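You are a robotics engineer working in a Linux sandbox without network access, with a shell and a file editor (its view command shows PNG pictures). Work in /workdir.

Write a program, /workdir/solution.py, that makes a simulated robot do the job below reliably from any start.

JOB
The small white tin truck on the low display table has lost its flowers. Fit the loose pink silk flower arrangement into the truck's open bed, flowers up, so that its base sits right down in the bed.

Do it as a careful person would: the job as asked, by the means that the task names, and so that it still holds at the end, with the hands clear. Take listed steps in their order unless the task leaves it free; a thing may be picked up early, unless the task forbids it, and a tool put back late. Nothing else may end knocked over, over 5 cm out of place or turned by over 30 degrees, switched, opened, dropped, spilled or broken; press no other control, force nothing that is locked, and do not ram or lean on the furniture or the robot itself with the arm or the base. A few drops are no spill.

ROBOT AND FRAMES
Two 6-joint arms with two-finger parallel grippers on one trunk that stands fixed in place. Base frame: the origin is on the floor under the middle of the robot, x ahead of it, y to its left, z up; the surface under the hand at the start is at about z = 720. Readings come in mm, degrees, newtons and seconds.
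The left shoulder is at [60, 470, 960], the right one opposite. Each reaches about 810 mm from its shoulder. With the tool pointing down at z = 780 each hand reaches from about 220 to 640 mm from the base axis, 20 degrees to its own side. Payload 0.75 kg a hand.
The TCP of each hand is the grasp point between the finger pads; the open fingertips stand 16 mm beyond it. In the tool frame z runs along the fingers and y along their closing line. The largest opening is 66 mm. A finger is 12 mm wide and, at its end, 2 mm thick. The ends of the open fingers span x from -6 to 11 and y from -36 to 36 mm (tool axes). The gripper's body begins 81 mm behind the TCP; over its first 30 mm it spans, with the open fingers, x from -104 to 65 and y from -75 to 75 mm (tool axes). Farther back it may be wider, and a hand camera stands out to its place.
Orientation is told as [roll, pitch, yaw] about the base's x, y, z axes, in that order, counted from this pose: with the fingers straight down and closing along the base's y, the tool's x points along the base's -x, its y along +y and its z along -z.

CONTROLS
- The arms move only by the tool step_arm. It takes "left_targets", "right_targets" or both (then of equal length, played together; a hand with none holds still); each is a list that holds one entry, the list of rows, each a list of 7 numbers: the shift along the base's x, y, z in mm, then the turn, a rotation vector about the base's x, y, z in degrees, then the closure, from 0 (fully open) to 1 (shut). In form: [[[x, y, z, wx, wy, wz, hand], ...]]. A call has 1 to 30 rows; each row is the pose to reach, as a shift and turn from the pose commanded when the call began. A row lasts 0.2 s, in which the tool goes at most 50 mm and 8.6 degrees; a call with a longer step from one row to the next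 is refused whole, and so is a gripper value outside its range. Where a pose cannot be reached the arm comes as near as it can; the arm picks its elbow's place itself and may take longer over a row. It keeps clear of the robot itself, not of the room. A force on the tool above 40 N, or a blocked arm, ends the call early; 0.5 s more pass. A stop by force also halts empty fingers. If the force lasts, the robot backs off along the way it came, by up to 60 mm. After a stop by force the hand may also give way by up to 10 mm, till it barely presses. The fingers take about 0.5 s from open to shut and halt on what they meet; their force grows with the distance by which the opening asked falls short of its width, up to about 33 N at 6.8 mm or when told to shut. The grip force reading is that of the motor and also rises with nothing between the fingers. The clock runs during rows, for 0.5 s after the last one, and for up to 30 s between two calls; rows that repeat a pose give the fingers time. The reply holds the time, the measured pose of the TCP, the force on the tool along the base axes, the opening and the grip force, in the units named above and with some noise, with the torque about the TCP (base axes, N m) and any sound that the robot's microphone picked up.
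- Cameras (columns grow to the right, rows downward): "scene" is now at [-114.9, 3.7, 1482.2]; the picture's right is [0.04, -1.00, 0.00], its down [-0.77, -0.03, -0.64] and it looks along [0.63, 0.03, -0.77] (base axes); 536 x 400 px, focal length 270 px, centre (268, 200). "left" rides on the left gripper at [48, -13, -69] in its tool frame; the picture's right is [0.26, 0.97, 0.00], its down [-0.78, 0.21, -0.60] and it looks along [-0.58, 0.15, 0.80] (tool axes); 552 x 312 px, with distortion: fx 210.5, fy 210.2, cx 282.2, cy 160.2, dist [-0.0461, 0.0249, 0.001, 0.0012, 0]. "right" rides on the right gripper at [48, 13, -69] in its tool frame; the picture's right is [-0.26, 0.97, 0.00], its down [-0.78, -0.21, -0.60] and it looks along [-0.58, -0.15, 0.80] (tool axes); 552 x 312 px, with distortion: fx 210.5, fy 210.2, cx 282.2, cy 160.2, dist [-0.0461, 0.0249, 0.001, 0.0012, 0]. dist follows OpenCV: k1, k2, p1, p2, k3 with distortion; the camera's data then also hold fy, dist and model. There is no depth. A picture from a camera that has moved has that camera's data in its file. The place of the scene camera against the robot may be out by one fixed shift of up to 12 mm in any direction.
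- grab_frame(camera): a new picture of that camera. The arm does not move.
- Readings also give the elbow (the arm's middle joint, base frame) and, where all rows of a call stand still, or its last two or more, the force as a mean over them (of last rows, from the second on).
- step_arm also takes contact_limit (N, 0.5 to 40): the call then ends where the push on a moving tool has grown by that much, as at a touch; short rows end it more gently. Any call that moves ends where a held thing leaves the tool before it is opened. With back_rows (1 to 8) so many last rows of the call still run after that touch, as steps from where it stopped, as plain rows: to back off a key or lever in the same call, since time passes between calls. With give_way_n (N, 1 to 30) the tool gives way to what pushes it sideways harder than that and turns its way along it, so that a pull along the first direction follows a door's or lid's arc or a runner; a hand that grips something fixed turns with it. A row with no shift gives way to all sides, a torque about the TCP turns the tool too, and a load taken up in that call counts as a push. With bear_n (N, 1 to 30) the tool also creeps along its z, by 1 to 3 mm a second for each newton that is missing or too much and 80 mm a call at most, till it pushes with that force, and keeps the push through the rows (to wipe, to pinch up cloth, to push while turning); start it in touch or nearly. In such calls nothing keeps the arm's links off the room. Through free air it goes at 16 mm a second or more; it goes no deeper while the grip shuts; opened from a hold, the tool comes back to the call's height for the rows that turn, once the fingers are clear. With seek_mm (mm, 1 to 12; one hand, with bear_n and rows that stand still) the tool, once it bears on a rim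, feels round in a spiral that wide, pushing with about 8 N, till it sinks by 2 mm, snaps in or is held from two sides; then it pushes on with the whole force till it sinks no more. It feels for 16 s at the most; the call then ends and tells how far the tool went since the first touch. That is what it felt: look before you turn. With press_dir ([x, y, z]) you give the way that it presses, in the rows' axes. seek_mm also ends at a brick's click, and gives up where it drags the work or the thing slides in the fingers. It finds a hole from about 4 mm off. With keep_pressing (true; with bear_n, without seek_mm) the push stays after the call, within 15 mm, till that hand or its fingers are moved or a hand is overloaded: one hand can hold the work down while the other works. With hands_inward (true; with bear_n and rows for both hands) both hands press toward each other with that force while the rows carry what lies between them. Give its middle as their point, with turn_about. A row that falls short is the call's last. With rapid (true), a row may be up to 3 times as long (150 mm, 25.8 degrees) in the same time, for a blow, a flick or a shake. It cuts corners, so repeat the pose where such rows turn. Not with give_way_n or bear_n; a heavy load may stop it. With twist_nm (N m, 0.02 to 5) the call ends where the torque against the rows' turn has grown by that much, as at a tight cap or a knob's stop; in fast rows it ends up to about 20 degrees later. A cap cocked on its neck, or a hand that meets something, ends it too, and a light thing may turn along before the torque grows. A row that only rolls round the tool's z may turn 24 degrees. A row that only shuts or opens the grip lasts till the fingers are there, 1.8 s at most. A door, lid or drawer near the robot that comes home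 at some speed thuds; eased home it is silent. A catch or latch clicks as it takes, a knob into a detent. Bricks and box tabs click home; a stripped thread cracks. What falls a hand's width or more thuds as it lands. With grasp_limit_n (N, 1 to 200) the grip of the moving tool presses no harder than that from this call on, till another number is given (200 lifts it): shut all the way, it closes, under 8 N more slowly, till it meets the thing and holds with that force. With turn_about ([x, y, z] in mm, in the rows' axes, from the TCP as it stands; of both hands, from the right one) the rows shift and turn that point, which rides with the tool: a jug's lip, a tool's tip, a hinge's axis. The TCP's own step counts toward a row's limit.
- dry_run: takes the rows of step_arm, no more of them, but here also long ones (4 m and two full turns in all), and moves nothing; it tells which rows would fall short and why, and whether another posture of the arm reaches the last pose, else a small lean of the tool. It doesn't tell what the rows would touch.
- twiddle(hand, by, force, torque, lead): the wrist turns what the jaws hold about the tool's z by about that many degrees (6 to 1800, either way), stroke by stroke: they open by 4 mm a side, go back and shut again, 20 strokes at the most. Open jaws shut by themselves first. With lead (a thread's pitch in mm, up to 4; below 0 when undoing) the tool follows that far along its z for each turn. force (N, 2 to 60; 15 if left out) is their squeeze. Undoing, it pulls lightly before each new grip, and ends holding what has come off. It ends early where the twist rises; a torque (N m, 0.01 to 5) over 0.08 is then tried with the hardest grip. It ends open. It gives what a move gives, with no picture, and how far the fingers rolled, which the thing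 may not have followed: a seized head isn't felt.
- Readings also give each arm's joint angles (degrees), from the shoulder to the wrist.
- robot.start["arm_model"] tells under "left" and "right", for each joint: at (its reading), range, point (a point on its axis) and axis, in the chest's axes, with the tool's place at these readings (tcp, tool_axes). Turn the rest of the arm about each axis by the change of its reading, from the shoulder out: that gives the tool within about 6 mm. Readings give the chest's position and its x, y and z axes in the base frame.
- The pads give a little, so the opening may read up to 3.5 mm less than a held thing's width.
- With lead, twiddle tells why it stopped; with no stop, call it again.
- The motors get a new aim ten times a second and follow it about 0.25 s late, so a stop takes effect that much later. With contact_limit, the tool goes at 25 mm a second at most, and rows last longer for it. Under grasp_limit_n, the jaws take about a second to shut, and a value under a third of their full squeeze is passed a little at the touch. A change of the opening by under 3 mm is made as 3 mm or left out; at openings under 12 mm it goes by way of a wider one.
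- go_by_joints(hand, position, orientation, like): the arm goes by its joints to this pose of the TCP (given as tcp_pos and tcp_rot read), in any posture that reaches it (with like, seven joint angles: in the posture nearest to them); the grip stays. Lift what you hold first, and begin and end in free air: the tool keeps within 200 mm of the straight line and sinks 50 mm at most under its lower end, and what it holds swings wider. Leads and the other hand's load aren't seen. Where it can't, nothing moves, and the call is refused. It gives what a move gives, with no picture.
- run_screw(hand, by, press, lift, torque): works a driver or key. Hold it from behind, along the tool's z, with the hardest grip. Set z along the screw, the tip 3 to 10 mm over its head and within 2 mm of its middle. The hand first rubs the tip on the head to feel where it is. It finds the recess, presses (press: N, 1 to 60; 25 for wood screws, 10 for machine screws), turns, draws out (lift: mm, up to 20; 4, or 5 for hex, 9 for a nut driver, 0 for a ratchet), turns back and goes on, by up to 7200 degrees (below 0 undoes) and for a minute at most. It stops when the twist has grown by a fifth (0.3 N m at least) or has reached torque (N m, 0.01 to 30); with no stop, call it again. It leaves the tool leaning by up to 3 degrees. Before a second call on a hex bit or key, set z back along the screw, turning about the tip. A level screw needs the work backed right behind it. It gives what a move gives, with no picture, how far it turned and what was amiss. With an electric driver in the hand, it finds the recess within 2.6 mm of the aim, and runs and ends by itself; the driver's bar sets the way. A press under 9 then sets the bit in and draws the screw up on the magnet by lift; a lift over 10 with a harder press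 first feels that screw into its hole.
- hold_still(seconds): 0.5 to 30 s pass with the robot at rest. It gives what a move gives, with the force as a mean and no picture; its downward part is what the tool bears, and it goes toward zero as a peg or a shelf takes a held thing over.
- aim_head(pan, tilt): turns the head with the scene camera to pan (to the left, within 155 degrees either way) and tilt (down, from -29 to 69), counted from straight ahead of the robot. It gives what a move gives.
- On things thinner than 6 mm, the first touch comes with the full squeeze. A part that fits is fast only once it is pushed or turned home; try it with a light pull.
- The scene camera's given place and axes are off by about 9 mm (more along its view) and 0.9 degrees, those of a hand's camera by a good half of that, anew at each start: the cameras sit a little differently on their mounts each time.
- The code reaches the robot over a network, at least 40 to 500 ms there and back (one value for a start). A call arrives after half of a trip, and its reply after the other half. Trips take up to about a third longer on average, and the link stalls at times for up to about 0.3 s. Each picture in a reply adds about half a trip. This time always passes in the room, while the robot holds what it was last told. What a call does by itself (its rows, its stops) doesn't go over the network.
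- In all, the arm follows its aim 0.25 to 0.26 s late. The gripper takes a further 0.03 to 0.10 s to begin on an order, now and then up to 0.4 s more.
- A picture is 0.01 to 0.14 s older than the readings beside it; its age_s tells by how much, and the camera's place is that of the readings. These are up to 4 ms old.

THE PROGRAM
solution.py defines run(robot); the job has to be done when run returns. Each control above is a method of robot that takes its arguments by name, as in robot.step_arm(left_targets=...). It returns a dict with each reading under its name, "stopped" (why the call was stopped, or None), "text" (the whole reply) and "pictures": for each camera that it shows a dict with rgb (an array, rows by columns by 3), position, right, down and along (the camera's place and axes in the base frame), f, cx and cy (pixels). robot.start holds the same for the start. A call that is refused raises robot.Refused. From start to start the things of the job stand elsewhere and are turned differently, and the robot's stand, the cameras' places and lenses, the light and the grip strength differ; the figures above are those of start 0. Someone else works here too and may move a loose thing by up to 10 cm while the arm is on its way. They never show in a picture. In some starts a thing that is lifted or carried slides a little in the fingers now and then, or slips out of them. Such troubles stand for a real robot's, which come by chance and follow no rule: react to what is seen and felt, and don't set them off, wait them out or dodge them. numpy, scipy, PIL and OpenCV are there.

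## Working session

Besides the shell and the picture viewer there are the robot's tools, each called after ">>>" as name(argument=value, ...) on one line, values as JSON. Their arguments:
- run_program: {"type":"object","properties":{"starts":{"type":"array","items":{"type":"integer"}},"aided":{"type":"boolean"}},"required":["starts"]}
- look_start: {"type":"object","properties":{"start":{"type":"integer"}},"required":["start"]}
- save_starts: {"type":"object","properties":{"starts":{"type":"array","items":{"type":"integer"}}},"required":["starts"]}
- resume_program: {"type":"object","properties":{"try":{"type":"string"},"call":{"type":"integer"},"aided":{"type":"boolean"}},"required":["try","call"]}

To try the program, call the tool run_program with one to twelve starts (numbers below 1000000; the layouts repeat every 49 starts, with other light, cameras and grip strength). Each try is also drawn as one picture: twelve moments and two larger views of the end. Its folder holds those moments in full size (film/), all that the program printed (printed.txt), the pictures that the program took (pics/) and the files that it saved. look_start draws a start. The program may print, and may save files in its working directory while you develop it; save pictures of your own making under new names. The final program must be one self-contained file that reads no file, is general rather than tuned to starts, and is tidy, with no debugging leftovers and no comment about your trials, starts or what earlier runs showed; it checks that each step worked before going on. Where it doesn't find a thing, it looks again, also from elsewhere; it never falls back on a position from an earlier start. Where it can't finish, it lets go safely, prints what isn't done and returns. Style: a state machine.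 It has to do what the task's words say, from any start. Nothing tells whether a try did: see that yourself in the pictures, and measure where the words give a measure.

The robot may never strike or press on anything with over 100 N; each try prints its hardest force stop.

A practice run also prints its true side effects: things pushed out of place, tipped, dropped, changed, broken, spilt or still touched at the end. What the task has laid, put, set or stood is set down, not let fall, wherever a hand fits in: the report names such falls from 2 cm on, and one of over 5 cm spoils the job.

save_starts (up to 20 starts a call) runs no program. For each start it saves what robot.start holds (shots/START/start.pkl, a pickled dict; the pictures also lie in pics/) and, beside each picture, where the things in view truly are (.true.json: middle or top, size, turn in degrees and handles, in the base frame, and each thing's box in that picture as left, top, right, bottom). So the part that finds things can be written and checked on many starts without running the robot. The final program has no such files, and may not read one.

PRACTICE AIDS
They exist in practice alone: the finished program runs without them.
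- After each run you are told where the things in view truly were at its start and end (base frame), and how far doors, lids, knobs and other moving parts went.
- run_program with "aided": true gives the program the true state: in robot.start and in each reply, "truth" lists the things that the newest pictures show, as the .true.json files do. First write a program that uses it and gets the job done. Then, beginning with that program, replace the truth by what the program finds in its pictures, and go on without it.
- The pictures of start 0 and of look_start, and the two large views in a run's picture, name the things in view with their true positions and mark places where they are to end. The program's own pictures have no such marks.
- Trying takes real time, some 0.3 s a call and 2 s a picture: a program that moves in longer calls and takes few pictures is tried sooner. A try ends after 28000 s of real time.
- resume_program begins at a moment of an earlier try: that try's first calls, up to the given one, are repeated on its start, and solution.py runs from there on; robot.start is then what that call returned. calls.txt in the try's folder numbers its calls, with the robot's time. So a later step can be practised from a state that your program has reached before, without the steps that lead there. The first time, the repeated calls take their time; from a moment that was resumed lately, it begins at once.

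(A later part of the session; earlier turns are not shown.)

```bash
python3 /workdir/dev/summ.py 037
```

```text
2 S T l a g8.6 st l l a g8.6 ^ A4 E t W3(70/-0/-0) LOW3(59/-1/-2) I1(58/-1/-2) P1(30/-1/-0) I1(31/0/-1) OK B (8, 7, -2)
3 S T l a g8.3 st l l a g8.1 ^ A3 E A2 E A2 E t W3(68/-0/-1) LOW1(66/-1/-1) I1(67/-0/-2) P2(34/0/0) I1(33/-0/0) OK B (8, 12, -4)
4 S T l a g8.6 st l a l l a g8.3 ^ ! REC l3 S l3 S l3 S l3 S l3 S l3 S l3 S l3 S l3 S l3 S B (1, 0, 0)
11 S T l a g8.6 st l l a g24.8 a g8.6 ^ A3 E t W5(69/-1/-5) LOW I1(69/-0/-5) P1(32/-0/-0) I1(32/-0/-0) OK B (3, 4, -1)
12 S T l a g8.2 st l a g8.2 st l l a g24.6 a g8.2 ^ A4 E t W3(65/-1/-1) LOW1(62/-0/-1) I1(60/-0/-1) P1(34/0/0) I1(33/-0/-0) OK B (6, 6, -2)
16 S T l a a g8.5 st l l a g8.5 ^ A2 E A2 E A3 E t W4(61/-0/-0) LOW3(40/-1/-1) I1(34/-0/0) OK B (7, 9, -2)
27 S T l a g8.3 st l l a g21.8 a g8.3 ^ A4 E t W3(66/-0/-0) LOW4(46/-0/-1) I1(45/-1/-1) P1(33/-0/0) I1(32/-1/0) OK B (12, 11, -4)
35 S T l B (0, 0, 0)
```

```bash
cd /workdir; ls; ls dev; wc -l dev/*.py solution.py; cat dev/build.sh
```

```text
dev
pics
runs
shots
solution.py
start0
tab.py
arm0.py
arms.py
ba.pkl
ba.py
ba3.pkl
ba3.py
ba_obj.pkl
base.py
block.py
box.pkl
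boxfit.py
build.sh
cloud.pkl
common.py
crop.py
depth.pkl
dots.pkl
dots.py
dots2.npy
dots2.py
e1.py
e10.py
e11.py
e12.py
e13.py
e14.py
e15.py
e16.py
e17.py
e18.py
e19.py
e2.py
e20.py
e3.py
e4.py
e5.py
e6.py
e7.py
e8.py
e9.py
edge.py
fing.py
flow.py
fuse.py
gan.py
geom.py
job.py
job_old.py
kin.py
lib.py
match.pkl
mock.py
mock_stubs.py
mont.py
mvs.py
plan.py
reach.py
scan.pkl
scan.py
sfm.py
spy.py
summ.py
tF.pkl
tP.pkl
tail.sh
tcal.py
tcal2.py
tforce.py
tipres.pkl
tips.pkl
tips.py
tips2.py
tmv.py
tmv2.py
tobs.py
tplan.py
tr.sh
truck.py
views.py
    58 dev/arm0.py
   165 dev/arms.py
    72 dev/ba.py
    82 dev/ba3.py
    39 dev/base.py
    57 dev/block.py
    52 dev/boxfit.py
    12 dev/common.py
     8 dev/crop.py
    49 dev/dots.py
    56 dev/dots2.py
    20 dev/e1.py
    20 dev/e10.py
    21 dev/e11.py
    12 dev/e12.py
    39 dev/e13.py
    11 dev/e14.py
     8 dev/e15.py
    22 dev/e16.py
    26 dev/e17.py
    22 dev/e18.py
    25 dev/e19.py
    24 dev/e2.py
    29 dev/e20.py
    26 dev/e3.py
    23 dev/e4.py
    36 dev/e5.py
    30 dev/e6.py
    18 dev/e7.py
    27 dev/e8.py
    16 dev/e9.py
    91 dev/edge.py
    41 dev/fing.py
   134 dev/flow.py
    30 dev/fuse.py
    13 dev/gan.py
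   121 dev/geom.py
   425 dev/job.py
   312 dev/job_old.py
    19 dev/kin.py
    33 dev/lib.py
    67 dev/mock.py
     6 dev/mock_stubs.py
    16 dev/mont.py
    33 dev/mvs.py
   149 dev/plan.py
    35 dev/reach.py
    23 dev/scan.py
    52 dev/sfm.py
   102 dev/spy.py
    16 dev/summ.py
    44 dev/tcal.py
    34 dev/tcal2.py
    11 dev/tforce.py
    27 dev/tips.py
    52 dev/tips2.py
    10 dev/tmv.py
    23 dev/tmv2.py
    24 dev/tobs.py
    12 dev/tplan.py
    88 dev/truck.py
    11 dev/views.py
  1373 solution.py
  4532 total
cd /workdir/dev; cat geom.py flow.py edge.py block.py truck.py fing.py arms.py plan.py job.py $1 > ../solution.py; python3 -c "import runpy;runpy.run_path('../solution.py')"
```

```bash
cd /workdir/dev; cat job.py
```

```text
# ---------------------------------------------------------------- the job

BLOCK_CORNERS = np.array([(x, y, 0) for x in (-0.5, 0.5) for y in (-0.5, 0.5)]) * BLOCK
GOOD_TRUCK, GOOD_BLOSSOMS = 42, 5.5         # scores from which a fit is believed
FERN_THICKNESS = 7.7, 9.5           # the gap between fingers that have the fern by its thickest part
WEAK_HOLD = 7.3                     # under this gap the fern is on its way out of the fingers
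LEAST_HOLD = 4.0                    # the fingers stay at least this far apart while they hold the fern
PATIENCE = 14                       # how often a state may be entered


class Stuck(Exception):
    """The job can't go on."""


class Lost(Exception):
    """The arrangement has left the fingers, or the watcher's sight."""


def side_heights(seen):
    """How high the block's right and left bottom edges are at the wheel arches."""
    return carry(seen, [[REAR_AXLE, side * BLOCK[1] / 2, 0] for side in (-1, 1)])[:, 2]


def in_bed(seen):
    return size(seen[:2, 3]) < 22 and seen[2, 3] < BED_RIM - 4


def roll_of(seen):
    return np.degrees(np.arcsin(seen[2, 1]))


def wedged(seen):
    """Whether the block has gone down between the wheel arches."""
    return in_bed(seen) and abs(roll_of(seen)) < 4 and side_heights(seen).max() < ARCH_TOP - 4


def seated(seen):
    return in_bed(seen) and carry(seen, BLOCK_CORNERS)[:, 2].max() < BED_FLOOR + 4.5


class Job:
    """A state machine: each state is a method that returns the next one."""

    def __init__(self, robot):
        self.body = Body(robot)
        self.visits = Counter()
        self.truck = None           # the truck's pose as the scene camera has it
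        self.truck_for = {}         # the same as each arm's own readings have it
        self.spot = None            # roughly where the flowers were last seen
        self.hand = None            # the hand that is at work
        self.flowers = None         # the arrangement's pose as that hand last saw it
        self.plan = None
        self.grip = None            # the tool's pose in the frame of the arrangement that it holds
        self.poor_grasps = 0
        self.grip_offset = 0        # how far along the fern the next grasp is moved after a poor one
        self.watches = []           # poses from which the watcher looks at the bed; the first is in use
        self.watched = None         # the truck's pose as the watcher last saw it from there
        self.drift = np.eye(4)      # how far the work in the bed has moved the truck
        self.seen = None            # the arrangement's pose in the truck's frame as the watcher last saw it

    def run(self):
        state = self.survey
        while state:
            self.visits[state.__name__] += 1
            if self.visits[state.__name__] > PATIENCE:
                raise Stuck(f"the step '{state.__name__}' keeps failing")
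            try:
                state = state()
            except Lost:
                state = self.recover

    # ------------------------------------------------------------ helpers

    def park(self, *hands):
        for hand in hands:
            self.body.closure[hand] = OPEN
        self.body.move({hand: [parking(hand)] for hand in hands}, speed=200)
        if WATCHER in hands:
            self.watched = None

    def go_and_look(self, hand, tool):
        self.body.closure[hand] = OPEN
        self.body.move({hand: [tool]}, speed=200)
        return self.body.look(hand)

    def overviews(self):
        """Pictures of the table, from ever more places."""
        yield self.body.look("scene")
        for pan in (0, 30, -30):
            self.body.robot.aim_head(pan=pan, tilt=50)
            yield self.body.look("scene")
        for hand in HANDS:
            yield self.go_and_look(hand, parking(hand) @ pose(turn=(0, -15, 0)))

    def close_views(self, hand, target, leans, distances):
        """Pictures of the target by that hand's camera, from up to three sides."""
        for swing in (0, 30, -30):
            heading = bearing(hand, target) + swing
            for tool in itertools.islice(vantages(self.body, hand, target, [heading], leans, distances), 1):
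                yield self.go_and_look(hand, tool)

    def see_flowers(self, view, expected=None):
        """Take the standing arrangement's pose from this picture; False if it isn't found."""
        frame, score = (None, 0) if expected is None else locate_hanging(view, expected, np.inf)
        if score < GOOD_BLOSSOMS + 3:
            frame, score = max((frame, score), locate_flowers(view, self.spot, 120), key=lambda fit: fit[1])
        if score < GOOD_BLOSSOMS:
            return False
        on_table = clearance(frame, self.truck_for[self.hand]) > 0 and tilt_of(frame) < 9
        self.flowers = self.body.learn_bias(self.hand, frame) if on_table else frame
        self.spot = carry(self.flowers, FLOWER_MIDDLE)
        return True

    def holding(self):
        return self.body.closure[self.hand] == SHUT and self.body.gap(self.hand) >= LEAST_HOLD

    def held(self):
        """The pose of the arrangement that the hand holds."""
        return self.body.tool(self.hand) @ inverse(self.grip)

    def take_through(self, stops, **options):
        """Take the held arrangement through these poses; False if something stopped the arm."""
        tools = [stop @ self.grip for stop in stops]
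        if not self.body.reaches(self.hand, *tools, spare=-4):
            raise Lost
        arrived = self.body.move({self.hand: tools}, **options)
        if not self.holding():
            raise Lost
        return arrived

    def nudge(self, *stops):
        """Ease the block through these places in the bed (y, z, roll), and watch where it gets to.

        Along the bed it keeps to where the truck stood, so that the truck can't roll away."""
        x = -np.clip(self.drift[0, 3], -8, 8)
        stops = [self.truck_for[PLACER] @ pose([x, y, z], (roll, 0, 0.3 - 0.08 * y)) for y, z, roll in stops]
        self.take_through(stops, speed=10, turn_rate=6, touching=True)
        self.watch_held()

    def sunk_to(self, height):
        """That height for the block, or one just under its present one if that is lower."""
        return min(height, self.seen[2, 3] - 0.3)

    def let_go(self):
        """Free the fern and rise straight off it."""
        self.spot = carry(self.held(), FLOWER_MIDDLE)
        self.body.set_fingers(self.hand, AJAR)
        self.body.move({self.hand: [raised(self.body.tool(self.hand), 55)]}, speed=80)
        self.body.set_fingers(self.hand, OPEN)

    def put_back(self):
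        """Take the arrangement from the bed back to where it was picked up."""
        self.body.move({WATCHER: [parking(WATCHER)]}, speed=200)
        self.watched = None
        truck = self.truck_for[PLACER]
        here = inverse(truck) @ self.held()
        way_back = way_to_bed(self.flowers, truck)[::-1]
        stops = [raised(self.held(), max(ARRIVAL[2, 3] - here[2, 3], 0)), *way_back, raised(self.flowers, 30)]
        self.body.move({PLACER: [stop @ self.grip for stop in stops]}, speed=100)
        self.body.move({PLACER: [raised(self.flowers, 4) @ self.grip]}, speed=30)

    def bed_views(self):
        """The watcher's pictures of the bed: from where it is, then from its other places."""
        for _ in self.watches:
            if self.watched is None:
                self.body.move({WATCHER: self.watches[:1]}, speed=200)
            yield self.body.look(WATCHER)
            self.watches, self.watched = self.watches[1:] + self.watches[:1], None

    def watch_bed(self, *expected):
        """Let the watcher see the arrangement, which is near one of these poses in the truck's frame."""
        for view in self.bed_views():
            truck, score = track_truck(view, self.truck_for[WATCHER])
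            if score < GOOD_TRUCK:
                continue
            if self.watched is not None:
                moved = inverse(self.watched) @ truck
                moved = upright(moved[:3, 3] * [1, 1, 0], yaw_of(moved))
                self.drift, self.truck_for[PLACER] = self.drift @ moved, self.truck_for[PLACER] @ moved
            self.watched = self.truck_for[WATCHER] = truck
            rim = carry(truck, [0, 0, BED_RIM])[2]
            flowers, score = max((locate_hanging(view, truck @ guess, rim) for guess in expected), key=lambda fit: fit[1])
            if score >= GOOD_BLOSSOMS:
                self.seen = inverse(truck) @ flowers
                return
        raise Lost

    def watch_held(self):
        """Watch the held arrangement, and take up how it sits in the fingers and where the truck stands."""
        self.watch_bed(inverse(self.truck_for[PLACER]) @ self.held())
        tool = self.body.tool(PLACER)
        held = pose(tool[:3, 3], (self.truck_for[PLACER] @ self.seen)[:3, :3]) @ pose(-self.grip[:3, 3])
        self.grip, self.truck_for[PLACER] = inverse(held) @ tool, held @ inverse(self.seen)

    # ------------------------------------------------------------ states

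    def survey(self):
        """With the hands out of the way, find the truck and the flowers."""
        self.park(*HANDS)
        self.spot = None
        for view in self.overviews():
            if self.truck is None:
                truck, score = search_truck(view, TABLE)
                if score >= GOOD_TRUCK:
                    middle = view.at_height(view.project(carry(truck, TRUCK_MIDDLE)), TABLE + TRUCK_MIDDLE[2])[0]
                    self.truck = upright(middle, yaw_of(truck)) @ pose(-TRUCK_MIDDLE)
            if self.spot is None:
                self.spot = search_flowers(view, TABLE)
            if self.truck is not None and self.spot is not None:
                self.hand = max(HANDS, key=lambda hand: -size(self.spot - carry(MIRROR[hand], SHOULDER)))
                return self.look if self.truck_for else self.sight_truck
        raise Stuck("the truck wasn't found" if self.truck is None else "the flowers weren't found")

    def sight_truck(self):
        """Let each hand see where the truck stands by its own readings."""
        for hand in (OTHER[self.hand], self.hand):
            for view in self.close_views(hand, carry(self.truck, BED_MIDDLE), (25, 35, 45), (320, 380, 440)):
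                truck, score = locate_truck(view, self.truck)
                if score >= GOOD_TRUCK:
                    self.truck_for[hand] = self.body.learn_bias(hand, truck, yaw_of(self.truck))
                    break
            else:
                self.truck, self.truck_for = None, {}
                return self.survey
            if hand != self.hand:
                self.park(hand)
        return self.look

    def look(self):
        """Find the arrangement's pose from above."""
        for view in self.close_views(self.hand, self.spot, (0, 12, 24, 36), (200, 240)):
            if self.see_flowers(view):
                return self.choose
        return self.survey

    def choose(self):
        """Plan to take the arrangement into the bed, or else to a spot from where that can be done."""
        body, hand, other = self.body, self.hand, OTHER[self.hand]
        truck = self.truck_for[hand]
        self.plan = (plan_placing(body, self.flowers, truck, spare=2 if hand == PLACER else 8)
                     or plan_staging(body, self.flowers, truck, (hand, other)))
        if self.plan is None:
            raise Stuck("no hand can reach the arrangement's fern")
        if self.plan.hand != hand:
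            self.spot = carry(self.truck_for[other] @ inverse(truck), self.spot)
            self.park(hand)
            self.hand = other
            return self.look
        if self.plan.into_bed:
            at_bed = [truck @ stop @ self.plan.grip for stop in (ARRIVAL, SEATED)]
            self.watches, self.watched = list(watch_places(body, self.truck_for[WATCHER], at_bed)), None
            if not self.watches:
                raise Stuck("the other hand finds no place to watch the bed from")
            if in_bed(inverse(truck) @ self.flowers):
                body.move({PLACER: [raised(at_bed[0], 20)]})
                return self.inspect
            on_way = [stop @ self.plan.grip for stop in (self.flowers, *self.plan.path)]
            body.move({WATCHER: [standby(self.watches[0], on_way)]}, speed=200)
        return self.approach

    def approach(self):
        """Look again from close by, with the hand already turned for the grasp."""
        planned = self.flowers
        view = self.go_and_look(self.hand, facing(self.body, self.hand, planned @ self.plan.grip, self.spot, 175))
        if not self.see_flowers(view, planned):
            return self.look
        moved = step_between(planned, self.flowers)
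        return self.choose if size(moved[:3]) > 30 or abs(moved[5]) > 12 else self.grasp

    def grasp(self):
        """Put the fingers down on both sides of the fern and shut them; the gap tells how well they have it."""
        body, hand = self.body, self.hand
        self.grip = shifted(self.plan.grip, self.grip_offset * FERN_FORWARD)
        goal = self.flowers @ self.grip
        body.closure[hand] = AJAR
        body.move({hand: [raised(goal, 38)]})
        body.settle(hand, goal)
        if size((goal - body.tool(hand))[:3, 3]) < 9:
            body.set_fingers(hand, SHUT)
            self.grip = inverse(self.flowers) @ body.tool(hand)
            gap, (thin, thick) = body.gap(hand), FERN_THICKNESS
            if thin - 0.6 * self.poor_grasps <= gap <= thick + 2 * self.poor_grasps and self.holding():
                self.poor_grasps = self.grip_offset = 0
                return self.lift if self.plan.into_bed else self.stage
            self.poor_grasps += 1
            self.grip_offset = np.clip(self.grip_offset + (3 if gap < thin else -4), -6, 6) if gap > 6.2 else 0
        self.let_go()
        return self.approach

    def stage(self):
        """Move the arrangement just over the table to the planned spot and set it down."""
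        height = self.flowers[2, 3] - self.plan.path[0][2, 3]
        stops = [self.flowers] + [raised(stop, height) for stop in self.plan.path[1:]]
        self.take_through([raised(stop, SKIM) for stop in stops])
        resting = self.held()
        self.take_through([raised(resting, self.flowers[2, 3] + 5 - resting[2, 3])], speed=40)
        self.let_go()
        return self.look

    def lift(self):
        """Lift the arrangement a little, to see that the hold is good."""
        if self.watched is not None:
            self.watch_held()
            return self.enter
        self.seen = None
        self.take_through([raised(self.flowers, 25)], speed=80)
        if self.body.gap(PLACER) > WEAK_HOLD or self.visits["lift"] > 4:
            return self.carry_over
        self.take_through([raised(self.flowers, 4)], speed=40)
        self.let_go()
        return self.approach

    def carry_over(self):
        """Carry the arrangement over the bed."""
        arrived = self.take_through(way_to_bed(self.held(), self.truck_for[PLACER]), speed=130)
        return self.align if arrived else self.carry_over

    def align(self):
        """Bring the block level and square just over the bed's opening."""
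        for _ in range(10):
            self.watch_held()
            corners = carry(self.seen, BLOCK_CORNERS)
            if (np.abs(corners - carry(HOVER, BLOCK_CORNERS)).max(0) < [3.5, 2.6, 7.0]).all():
                return self.enter
            lack = HOVER[2, 3] - 4 - corners[:, 2].min()
            stops = [raised(self.seen, lack), HOVER] if lack > 0 else [HOVER]
            self.take_through([self.truck_for[PLACER] @ stop for stop in stops], speed=40, turn_rate=15)
        return self.recover

    def enter(self):
        """Bring the block down through the bed's opening, or up from a failed try, to just over the wheel arches."""
        height = self.seen[2, 3]
        over_opening = [(-2, height - 2, -1)] if height > BED_RIM else []
        self.nudge(*over_opening, (-2, ARCH_TOP + 6.5, -1.5))
        if self.seen[2, 3] > BED_RIM - 3:
            return self.align
        if height < ARCH_TOP and self.seen[2, 3] < ARCH_TOP - 1 and abs(roll_of(self.seen)) < 4:
            return self.lower                       # the truck came up with the block, so it is between the arches
        return self.tip_in

    def tip_in(self):
        """Slide the block down the right wall till it rests on that arch, with its left side dipping past the other."""
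        if self.body.gap(PLACER) < WEAK_HOLD - 1:
            return self.recover
        right = -6.5 - np.clip(self.drift[1, 3] - 4, 0, 8)
        self.nudge((right, self.sunk_to(ARCH_TOP + 4.5), -3), (right, self.sunk_to(ARCH_TOP - 1), -3.5))
        if side_heights(self.seen)[1] > ARCH_TOP - 1 and self.seen[1, 3] < -1.5:
            self.nudge((-6, ARCH_TOP - 2.5, -3.5))
        return self.wedge if side_heights(self.seen)[1] < ARCH_TOP - 1 else self.enter

    def wedge(self):
        """Lean the block on the left arch and level it, so that its right side goes down past the right arch."""
        self.nudge((4, self.sunk_to(ARCH_TOP - 2), -2.5))
        for roll in (0.3, 0.8, 1.3):
            if side_heights(self.seen)[1] > ARCH_TOP + 0.5:
                return self.enter
            self.nudge((6, self.sunk_to(ARCH_TOP - 4.5), roll))
            if wedged(self.seen) or roll_of(self.seen) > -1:
                break
        if not wedged(self.seen):
            self.nudge((3.5, ARCH_TOP - 9.5, 0.3))
        return self.lower if wedged(self.seen) else self.enter

    def lower(self):
        """Push the block down between the arches for as long as the fern bears it."""
        while not seated(self.seen) and tilt_of(self.seen) < 3.5:
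            height = self.seen[2, 3]
            self.nudge((0, max(height - 11, BED_FLOOR - 2), 0))
            if self.seen[2, 3] > height - 4:
                break
        self.let_go()
        return self.inspect

    def inspect(self):
        """With the hand off it, see how the arrangement sits in the bed; only the arches keep it from tipping."""
        self.watch_bed(*RESTING)
        if seated(self.seen):
            return self.finish
        if in_bed(self.seen) and abs(roll_of(self.seen)) < 5:
            return self.press
        self.flowers = self.truck_for[PLACER] @ self.seen
        self.spot = carry(self.flowers, FLOWER_MIDDLE)
        self.plan = plan_placing(self.body, self.flowers, self.truck_for[PLACER]) or self.plan
        return self.approach

    def press(self):
        """Press the arrangement home with the shut fingers on its pumpkin."""
        body = self.body
        body.closure[PLACER] = SHUT
        top = pressing_pose(body, self.truck_for[PLACER] @ self.seen)
        body.move({PLACER: [raised(top, 40)]}, speed=80)
        body.move({PLACER: [raised(top, 12)]}, speed=40)
        for _ in range(5):
            height = self.seen[2, 3]
            top = pressing_pose(body, self.truck_for[PLACER] @ self.seen)
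            body.move({PLACER: [raised(top, -min(16, height - BED_FLOOR + 7))]}, speed=15, touching=True)
            self.watch_bed(raised(self.seen, -min(10, height - BED_FLOOR)), SEATED)
            if seated(self.seen) or self.seen[2, 3] > height - 2:
                break
        body.move({PLACER: [raised(body.tool(PLACER), 60)]}, speed=60)
        return self.inspect

    def recover(self):
        """Get the hand off the arrangement, putting it back first if it still hangs there, and look for it anew."""
        if self.holding() and not (self.seen is not None and in_bed(self.seen)):
            self.put_back()
        if self.body.closure[self.hand] == OPEN:
            return self.survey
        self.let_go()
        if self.watched is not None:
            return self.inspect
        self.spot[2] = self.flowers[2, 3] + FLOWER_MIDDLE[2]
        return self.look

    def finish(self):
        self.park(*HANDS)


def run(robot):
    try:
        Job(robot).run()
    except Stuck as reason:
        print("Not done:", reason)
```

```bash
cd /workdir/dev; cat geom.py flow.py edge.py block.py
```

```text
import itertools
from collections import Counter, namedtuple

import cv2
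import numpy as np
from numpy.lib.stride_tricks import sliding_window_view
from scipy.interpolate import interp1d
from scipy.ndimage import gaussian_filter1d, map_coordinates
from scipy.optimize import least_squares
from scipy.spatial.transform import Rotation


# ---------------------------------------------------------------- poses (4 x 4, mm, degrees)

def pose(position=(0, 0, 0), turn=(0, 0, 0)):
    """A pose from a position and a rotation vector or matrix."""
    out = np.eye(4)
    out[:3, :3] = turn if np.ndim(turn) == 2 else Rotation.from_rotvec(turn, degrees=True).as_matrix()
    out[:3, 3] = position
    return out


def upright(position, yaw):
    return pose(position, (0, 0, yaw))


def carry(frame, points):
    return np.asarray(points, float) @ frame[:3, :3].T + frame[:3, 3]


def shifted(frame, shift):
    return pose(shift) @ frame


def turned(frame, turn):
    """The pose turned about its own origin by a rotation matrix in the base's axes."""
    return pose(frame[:3, 3], turn @ frame[:3, :3])


def step_between(start, goal):
    """The shift and the rotation vector from one pose to another, as six numbers."""
    turn = Rotation.from_matrix(goal[:3, :3] @ start[:3, :3].T)
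    return np.r_[goal[:3, 3] - start[:3, 3], turn.as_rotvec(degrees=True)]


def wrapped(angle):
    return (angle + 180) % 360 - 180


def yaw_of(frame):
    return np.degrees(np.arctan2(frame[1, 0] - frame[0, 1], frame[0, 0] + frame[1, 1]))


def tilt_of(frame):
    return np.degrees(np.arccos(np.clip(frame[2, 2], -1, 1)))


def unit(vectors):
    return vectors / np.maximum(np.linalg.norm(vectors, axis=-1, keepdims=True), 1e-9)


inverse = np.linalg.inv
size = np.linalg.norm


# ---------------------------------------------------------------- pictures

class View:
    """A picture with its lens and the pose of its camera."""

    def __init__(self, picture, frame=None):
        self.rgb = np.asarray(picture["rgb"], np.float32)
        self.grey = self.rgb.mean(2)
        self.log_grey = np.log(self.grey + 20)
        self.focal = picture["f"]
        self.lens = np.array([[self.focal, 0, picture["cx"]],
                              [0, picture.get("fy", self.focal), picture["cy"]], [0, 0, 1]])
        self.dist = np.array(picture.get("dist", np.zeros(5)), float)
        if frame is None:
            axes = np.array([picture["right"], picture["down"], picture["along"]]).T
            frame = pose(picture["position"], Rotation.from_matrix(axes).as_matrix())
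        self.frame = frame
        self.eye = frame[:3, 3]

    def depth(self, points):
        return (points - self.eye) @ self.frame[:3, 2]

    def project(self, points):
        local = (points - self.eye) @ self.frame[:3, :3]
        x, y = np.moveaxis(np.clip(local[..., :2] / np.maximum(local[..., 2:], 1), -2, 2), -1, 0)
        k1, k2, p1, p2, k3 = self.dist
        r2 = x * x + y * y
        gain = 1 + r2 * (k1 + r2 * (k2 + r2 * k3))
        flat = np.stack([x * gain + 2 * p1 * x * y + p2 * (r2 + 2 * x * x),
                         y * gain + 2 * p2 * x * y + p1 * (r2 + 2 * y * y)], -1)
        return flat * self.lens.diagonal()[:2] + self.lens[:2, 2]

    def rays(self, pixels):
        flat = cv2.undistortPoints(np.reshape(pixels, (-1, 1, 2)).astype(float), self.lens, self.dist)[:, 0]
        return np.c_[flat, np.ones(len(flat))] @ self.frame[:3, :3].T

    def at_height(self, pixels, height):
        """Where the rays through these pixels come down to that height."""
        rays = self.rays(pixels)
        return self.eye + rays * ((height - self.eye[2]) / np.minimum(rays[:, 2:], -1e-3))

    def shows(self, pixels, margin=2):
        limit = np.array(self.rgb.shape[1::-1]) - 1 - margin
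        return ((pixels >= margin) & (pixels <= limit)).all(-1)


def sample(image, pixels):
    return map_coordinates(image, np.moveaxis(pixels[..., ::-1], -1, 0), order=1, mode="nearest")


def blur(image, sigma):
    return cv2.GaussianBlur(image, (0, 0), sigma)


def slopes(image, sigma):
    return [cv2.Sobel(blur(image, sigma), cv2.CV_32F, *way) / 8 for way in ((1, 0), (0, 1))]


# ---------------------------------------------------------------- the flower arrangement
# Its frame: origin under the middle of the block, x along the block toward the end that has no flowers.

BLOCK = np.array([107.0, 72.0, 59.0])
FLOWER_MIDDLE = np.array([-12.0, 0.0, 99.0])
# The dark centre of each blossom: its place, and the way it faces.
BLOSSOMS = np.array([
    [-79.7, -0.5, 93.4, -0.8, -0.2, 0.6], [-73.2, 0.5, 115.9, -0.1, 0.8, -0.6],
    [-73.1, -11.0, 105.8, -0.7, -0.1, 0.7], [-71.2, -44.6, 78.7, -0.7, -0.2, 0.7],
    [-70.0, 39.8, 82.8, -0.8, 0.3, 0.5], [-69.2, -23.0, 94.7, -0.5, -0.7, 0.5],
    [-68.0, 13.8, 93.6, -0.2, 0.8, 0.5], [-66.2, 3.6, 108.8, -0.1, 0.5, 0.8],
    [-61.2, -27.1, 105.0, 0.2, -0.8, 0.5], [-59.6, -54.0, 80.5, -0.5, -0.7, 0.6],
    [-59.1, 37.8, 90.3, 0.2, 0.7, 0.7], [-57.1, -43.1, 88.2, -0.5, -0.2, 0.9],
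    [-55.4, -19.0, 105.9, -0.1, -0.2, 1.0], [-53.6, 49.7, 84.7, -0.1, 0.8, 0.6],
    [-50.6, -36.7, 90.7, -0.2, -0.3, 0.9], [-50.0, -1.2, 109.0, 0.1, -0.2, 1.0],
    [-47.3, -25.1, 103.5, 0.1, -0.5, 0.8], [-45.0, -50.5, 72.6, 0.6, -0.8, 0.1],
    [-20.3, -46.5, 85.5, -0.5, -0.8, 0.3], [-19.9, 69.2, 87.0, 0.0, 0.9, 0.4],
    [-18.1, 41.0, 104.3, -0.1, 0.3, 1.0], [-13.0, -42.8, 96.6, -0.2, -0.2, 0.9],
    [-4.8, -56.2, 83.3, 0.3, -0.9, 0.4], [0.1, -49.5, 93.9, 0.6, -0.6, 0.6],
    [2.2, -37.4, 95.6, 0.2, -0.7, 0.7], [3.7, 45.3, 103.4, 0.9, 0.2, 0.2],
    [12.0, -46.3, 94.5, 0.1, -0.6, 0.8], [13.8, -53.1, 88.3, 0.1, -0.5, 0.9],
    [20.6, -64.6, 84.6, 0.6, -0.8, 0.3], [21.5, 42.7, 95.4, 0.0, 0.5, 0.9],
    [23.6, -60.6, 65.9, -0.5, -0.9, -0.2], [29.4, 30.3, 102.5, 0.3, 0.3, 0.9],
    [29.9, -59.3, 81.9, 0.2, -0.8, 0.5], [33.4, -45.3, 90.2, 0.4, 0.1, 0.9],
    [39.1, -50.7, 67.5, 0.9, -0.3, 0.3], [39.5, 38.9, 102.4, 0.2, 0.0, 1.0],
    [43.5, 48.7, 93.2, 0.4, 0.7, 0.6], [43.5, 23.1, 96.7, 0.8, -0.3, 0.5],
    [50.7, 34.8, 94.5, 0.5, -0.1, 0.9], [51.3, 37.7, 78.5, 0.9, -0.1, 0.3],
])


def find_dots(view, radius):
    """Pixels of small dark red spots that have lighter petals all round at that radius."""
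    green = blur(view.rgb[..., 1], max(0.5, 0.22 * radius))
    dip = blur(green, 0.5 * radius) - green
    tint = blur(view.rgb, 0.3 * radius)
    peaks = (dip == cv2.dilate(dip, np.ones((3, 3)))) & (dip > 0.015 * green) & (tint[..., 0] > 1.15 * tint[..., 1])
    rows, cols = np.nonzero(peaks[1:-1, 1:-1])
    pixels = np.c_[cols, rows] + 1.0
    for axis, step in enumerate(np.eye(2)):
        before, here, after = (sample(dip, pixels.round() + k * step) for k in (-1, 0, 1))
        pixels[:, axis] += np.clip(0.5 * (before - after) / (before - 2 * here + after - 1e-6), -0.49, 0.49)
    angles = np.arange(16) * np.pi / 8
    ring = sample(green, pixels[:, None] + radius * np.c_[np.cos(angles), np.sin(angles)])
    centre = sample(green, pixels)
    rise = ring.min(1) - centre
    return pixels[(rise > 0.03 * (centre + 15)) & (rise > 0.25 * (np.median(ring, 1) - centre))]


def dots_near(view, middle):
    radius = np.clip(2.6 * view.focal / max(view.depth(middle), 1), 2.4, 7)
    return find_dots(view, radius)


def facing_blossoms(view, frame):
    places = carry(frame, BLOSSOMS[:, :3])
    facing = (unit(view.eye - places) * unit(BLOSSOMS[:, 3:] @ frame[:3, :3].T)).sum(1) > 0.35
    return BLOSSOMS[facing & view.shows(view.project(places), 4) & (view.depth(places) > 30), :3]


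def match_blossoms(view, dots, frame, gate):
    places = facing_blossoms(view, frame)
    if not len(places) or not len(dots):
        return places[:0], dots[:0]
    gaps = size(view.project(carry(frame, places))[:, None] - dots, axis=2)
    near = gaps.min(1) < gate
    return places[near], dots[gaps.argmin(1)[near]]


def blossom_score(view, dots, frame):
    """How well the blossoms agree with the dots: about 1 for each."""
    places, pixels = match_blossoms(view, dots, frame, 1.2)
    return np.exp(-(size(view.project(carry(frame, places)) - pixels, axis=1) / 0.9) ** 2).sum()


def adjust(frame, pivot, misfit, spread, scale):
    """Robustly move a pose so that misfit(pose), in pixels, gets small; spread is how far it may be off."""
    about = frame @ pose(pivot)
    moved = lambda step: about @ pose(step[:3], step[3:]) @ pose(-pivot)
    step = np.zeros(6)
    for _ in range(4):
        error = misfit(moved(step))
        slope = np.array([misfit(moved(step + 0.01 * way)) - error for way in np.eye(6)]).T / 0.01
        weight = 1 / (scale ** 2 + error ** 2)
        stiffness = 1 / np.square(spread)
        step = step - np.linalg.solve(slope.T * weight @ slope + np.diag(stiffness),
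                                      slope.T * weight @ error + stiffness * step)
    return moved(step)


def fit_blossoms(view, dots, frame, gates=(4, 3, 2, 1.5, 1.2)):
    """Refine the arrangement's pose; also gives its score."""
    for gate in gates:
        places, pixels = match_blossoms(view, dots, frame, gate)
        if len(places) < 4:
            return frame, 0.0
        frame = adjust(frame, FLOWER_MIDDLE, lambda f: (view.project(carry(f, places)) - pixels).ravel(),
                       [12, 12, 12, 4, 4, 4], 0.3 * gate)
    return frame, blossom_score(view, dots, frame)


def locate_flowers(view, near, reach):
    """The pose of the upright arrangement whose flowers lie within reach of near, and its agreement."""
    dots = dots_near(view, near)
    dots = dots[size(view.at_height(dots, near[2]) - near, axis=1) < reach + 90] if len(dots) else dots
    if len(dots) < 6:
        return None, 0.0
    guesses = []
    for yaw, rise in itertools.product(range(0, 360, 4), (-14, 0, 14)):
        frame = upright(near + [0, 0, rise], yaw) @ pose(-FLOWER_MIDDLE)
        places = carry(frame, BLOSSOMS[:, :3])
        places = places[(unit(view.eye - places) * (BLOSSOMS[:, 3:] @ frame[:3, :3].T)).sum(1) > 0.5]
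        rays = view.rays(dots)
        hits = view.eye + rays * ((places[:, None, 2:] - view.eye[2]) / np.minimum(rays[:, 2:], -1e-3))
        shifts = (hits - places[:, None])[..., :2].reshape(-1, 2)
        bins = np.arange(-reach, reach + 1, 1.5)
        votes = blur(np.histogram2d(*shifts.T, bins=(bins, bins))[0], 1.2)
        best = np.unravel_index(votes.argmax(), votes.shape)
        guesses.append((votes.max(), shifted(frame, [*(bins[list(best)] + 0.75), 0])))
    guesses.sort(key=lambda guess: -guess[0])
    return max((fit_blossoms(view, dots, frame) for _, frame in guesses[:12]), key=lambda fit: fit[1])


def search_flowers(view, table):
    """The place within the arms' reach where the picture is most densely pink, if there is one."""
    white = np.median(view.rgb[view.grey >= np.percentile(view.grey, 85)], axis=0)
    red, green, blue = np.moveaxis(np.log(blur(view.rgb, 0.8) / white + 0.05), -1, 0)
    pink = (red - green > 0.13) & (red - green < 0.55) & (green - blue < 0.7 * (red - green)) & (red > -1.6)
    places = np.moveaxis(np.mgrid[150:750:6, -750:750:6, :1], 0, -1)[:, :, 0] + [0, 0, table + 90]
    pixels = view.project(places)
    density = blur(sample(pink.astype(np.float32), pixels) * view.shows(pixels) * (view.depth(places) > 30), 6)
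    density[size(places[..., :2], axis=2) > 750] = 0
    return places.reshape(-1, 3)[density.argmax()] if density.max() > 0.38 else None


# ---------------------------------------------------------------- edge models

# Kinds of edge: lighter on the left of the way it runs; a thin dark line; any change.
STEP, SEAM, CORNER = range(3)


class Edges:
    """Points on a thing's edges. One shows if its face looks at the camera and the face behind it doesn't."""

    def __init__(self, chains, spacing):
        rows = []
        for kind, face, behind, corners in chains:
            corners = np.array(corners, float)
            for a, b in zip(corners[:-1], corners[1:]):
                count = max(1, round(size(b - a) / spacing))
                rows += [[kind, *(a + (k + 0.5) / count * (b - a)), *unit(b - a), *face, *behind] for k in range(count)]
        rows = np.array(rows)
        self.kinds = rows[:, 0].astype(int)
        self.points, self.tangents, self.faces, self.behind = np.split(rows[:, 1:], 4, axis=1)

    def seen(self, view, frame):
        """The indices of the points that show, their pixels, and the step to the left of each edge."""
        sight = unit(carry(inverse(frame), view.eye) - self.points)
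        points = carry(frame, self.points)
        pixels, normals = across(view, points, self.tangents @ frame[:3, :3].T)
        shown = (((sight * self.faces).sum(1) > 0.25) & ((sight * self.behind).sum(1) <= 0)
                 & (np.abs((sight * self.tangents).sum(1)) < 0.95) & (view.depth(points) > 30) & view.shows(pixels, 4))
        return np.flatnonzero(shown), pixels[shown], normals[shown]


def across(view, points, tangents):
    """The pixels of points on lines, and the unit step to the left of each line in the picture."""
    pixels = view.project(points)
    way = unit(view.project(points + tangents) - pixels)
    return pixels, np.stack([way[..., 1], -way[..., 0]], -1)


def snap(view, kinds, pixels, normals, reach):
    """The pixel near each of these where the picture has that kind of edge, and whether it is distinct."""
    steps = np.arange(-reach - 3, reach + 3.01, 0.5)
    line = pixels[:, None] + steps[:, None] * normals[:, None]
    along = normals[:, None, ::-1] * [1, -1]
    profile = sum(sample(view.grey, line + k * along) for k in (-1.2, 0, 1.2)) / 3
    rise = gaussian_filter1d(profile, 1.2, order=1) * 6
    dip = gaussian_filter1d(profile - profile.mean(1, keepdims=True), 1.8, order=2) * 16
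    response = np.choose(kinds[:, None], [rise, dip, np.abs(rise)])[:, 5:-5]
    steps = steps[5:-5]
    before, here, after = response[:, :-2], response[:, 1:-1], response[:, 2:]
    peaks = np.where((here >= before) & (here > after), here, 0)
    best = np.arange(len(pixels)), (peaks * np.exp(-0.5 * (steps[1:-1] / reach) ** 2)).argmax(1)
    between = 0.25 * (before - after)[best] / np.minimum((before - 2 * here + after)[best], -1e-6)
    offset = steps[1:-1][best[1]] + np.clip(between, -0.25, 0.25)
    return pixels + normals * offset[:, None], peaks[best] > 4


def match_edges(view, edges, frame, reach, lowest=0):
    """A function that gives a pose's misfit to the edges found near this pose, and how many should show."""
    index, pixels, normals = edges.seen(view, frame)
    found, distinct = snap(view, edges.kinds[index], pixels, normals, reach)
    distinct &= carry(frame, edges.points[index])[:, 2] > lowest
    points, found, normals = edges.points[index[distinct]], found[distinct], normals[distinct]
    return lambda f: ((view.project(carry(f, points)) - found) * normals).sum(1), len(index)


def agreement(error):
    return np.exp(-(error / 0.7) ** 2).sum()


def slide_edges(view, edges, guesses, reach, stride):
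    """Slide each guessed pose over the picture to where its edges run the picture's way; best first."""
    spread = 0.6 * stride + 0.4
    gx, gy = slopes(view.grey, 0.7)
    field = blur(np.dstack([gx * gx - gy * gy, 2 * gx * gy]), spread) / (blur(gx * gx + gy * gy, spread) + 2)[..., None]
    field = np.pad(field, ((reach, reach), (reach, reach), (0, 0))).astype(np.float32)
    windows = sliding_window_view(field, (2 * reach + 1, 2 * reach + 1), (0, 1))[..., ::stride, ::stride]
    ranked = []
    for frame in guesses:
        index, pixels, normals = edges.seen(view, frame)
        if len(index) < 20:
            continue
        ways = np.c_[normals[:, 0] ** 2 - normals[:, 1] ** 2, 2 * normals.prod(1)]
        cols, rows = pixels.round().astype(int).T
        votes = np.tensordot(ways.astype(np.float32), windows[rows, cols], 2) / np.sqrt(len(index))
        shift = np.array(np.unravel_index(votes.argmax(), votes.shape))[::-1] * stride - reach
        ranked.append((votes.max(), frame, pixels.mean(0), shift))
    ranked.sort(key=lambda entry: -entry[0])
    for _, frame, pixel, shift in ranked:
        before, after = view.rays([pixel, pixel + shift])
        yield shifted(frame, (after - before) * view.depth(carry(frame, edges.points.mean(0))))


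# ---------------------------------------------------------------- the arrangement, seen from the side

def block_outline(half_length, half_width):
    """Each side's bottom edge, and its upright edges where the next side is turned away."""
    chains = []
    for quarter in range(4):
        side = upright(np.zeros(3), 90 * quarter)
        out, half = (half_width, half_length) if quarter % 2 else (half_length, half_width)
        face, left = side[:3, 0], side[:3, 1]
        chains += [(STEP, face, (0, 0, -1), carry(side, [(out, half - 5, 0), (out, 5 - half, 0)])),
                   (STEP, face, -left, carry(side, [(out, -half, 4), (out, -half, 40)])),
                   (STEP, face, left, carry(side, [(out, half, 40), (out, half, 4)]))]
    return Edges(chains, 3)


BLOCK_OUTLINE = block_outline(53.4, 35.6)
OUTLINE_WEIGHT = 0.3                # what an edge point counts for beside a blossom


def fit_block(view, dots, frame, rim):
    """Refine the arrangement's pose by its blossoms and by its block's outline above the rim's height."""
    for reach in (2.5, 2, 1.5, 1.2):
        outline_misfit, _ = match_edges(view, BLOCK_OUTLINE, frame, reach, lowest=rim + 4)
        places, pixels = match_blossoms(view, dots, frame, reach)
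        misfit = lambda f: np.r_[(view.project(carry(f, places)) - pixels).ravel(), OUTLINE_WEIGHT * outline_misfit(f)]
        frame = adjust(frame, FLOWER_MIDDLE, misfit, [10, 10, 10, 4, 4, 4], 0.25 * reach)
    return frame, blossom_score(view, dots, frame) + 0.03 * agreement(outline_misfit(frame))


def slide_blossoms(view, dots, guesses, reach):
    """Slide each guessed pose over the picture to where most blossoms fall on dots; best first."""
    ranked = []
    for frame in guesses:
        pixels = view.project(carry(frame, facing_blossoms(view, frame)))
        shifts = (dots - pixels[:, None]).reshape(-1, 2)
        shifts = shifts[size(shifts, axis=1) < reach]
        if len(shifts):
            kinship = np.exp(-(size(shifts - shifts[:, None], axis=2) / 1.6) ** 2)
            votes = kinship.sum(1)
            ranked.append((votes.max(), frame, pixels.mean(0), kinship[votes.argmax()] @ shifts / votes.max()))
    ranked.sort(key=lambda entry: -entry[0])
    for _, frame, pixel, shift in ranked:
        before, after = view.rays([pixel, pixel + shift])
        yield shifted(frame, (after - before) * view.depth(carry(frame, FLOWER_MIDDLE)))


def locate_hanging(view, frame, rim):
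    """Look for the arrangement near this pose; it may have swung about its fern."""
    dots = dots_near(view, carry(frame, FLOWER_MIDDLE))
    sight = carry(frame, FLOWER_MIDDLE) - view.eye
    turns = itertools.product((-3, 0, 3), (-3, 0, 3, 6, 9, 12), (-6, -3, 0, 3, 6))
    guesses = (shifted(frame @ pose(FERN, turn) @ pose(-FERN), farther * sight)
               for turn in turns for farther in (-0.03, 0, 0.03))
    slid = itertools.islice(slide_blossoms(view, dots, guesses, 25), 12)
    return max((fit_block(view, dots, guess, rim) for guess in slid), key=lambda fit: fit[1], default=(None, 0.0))
```

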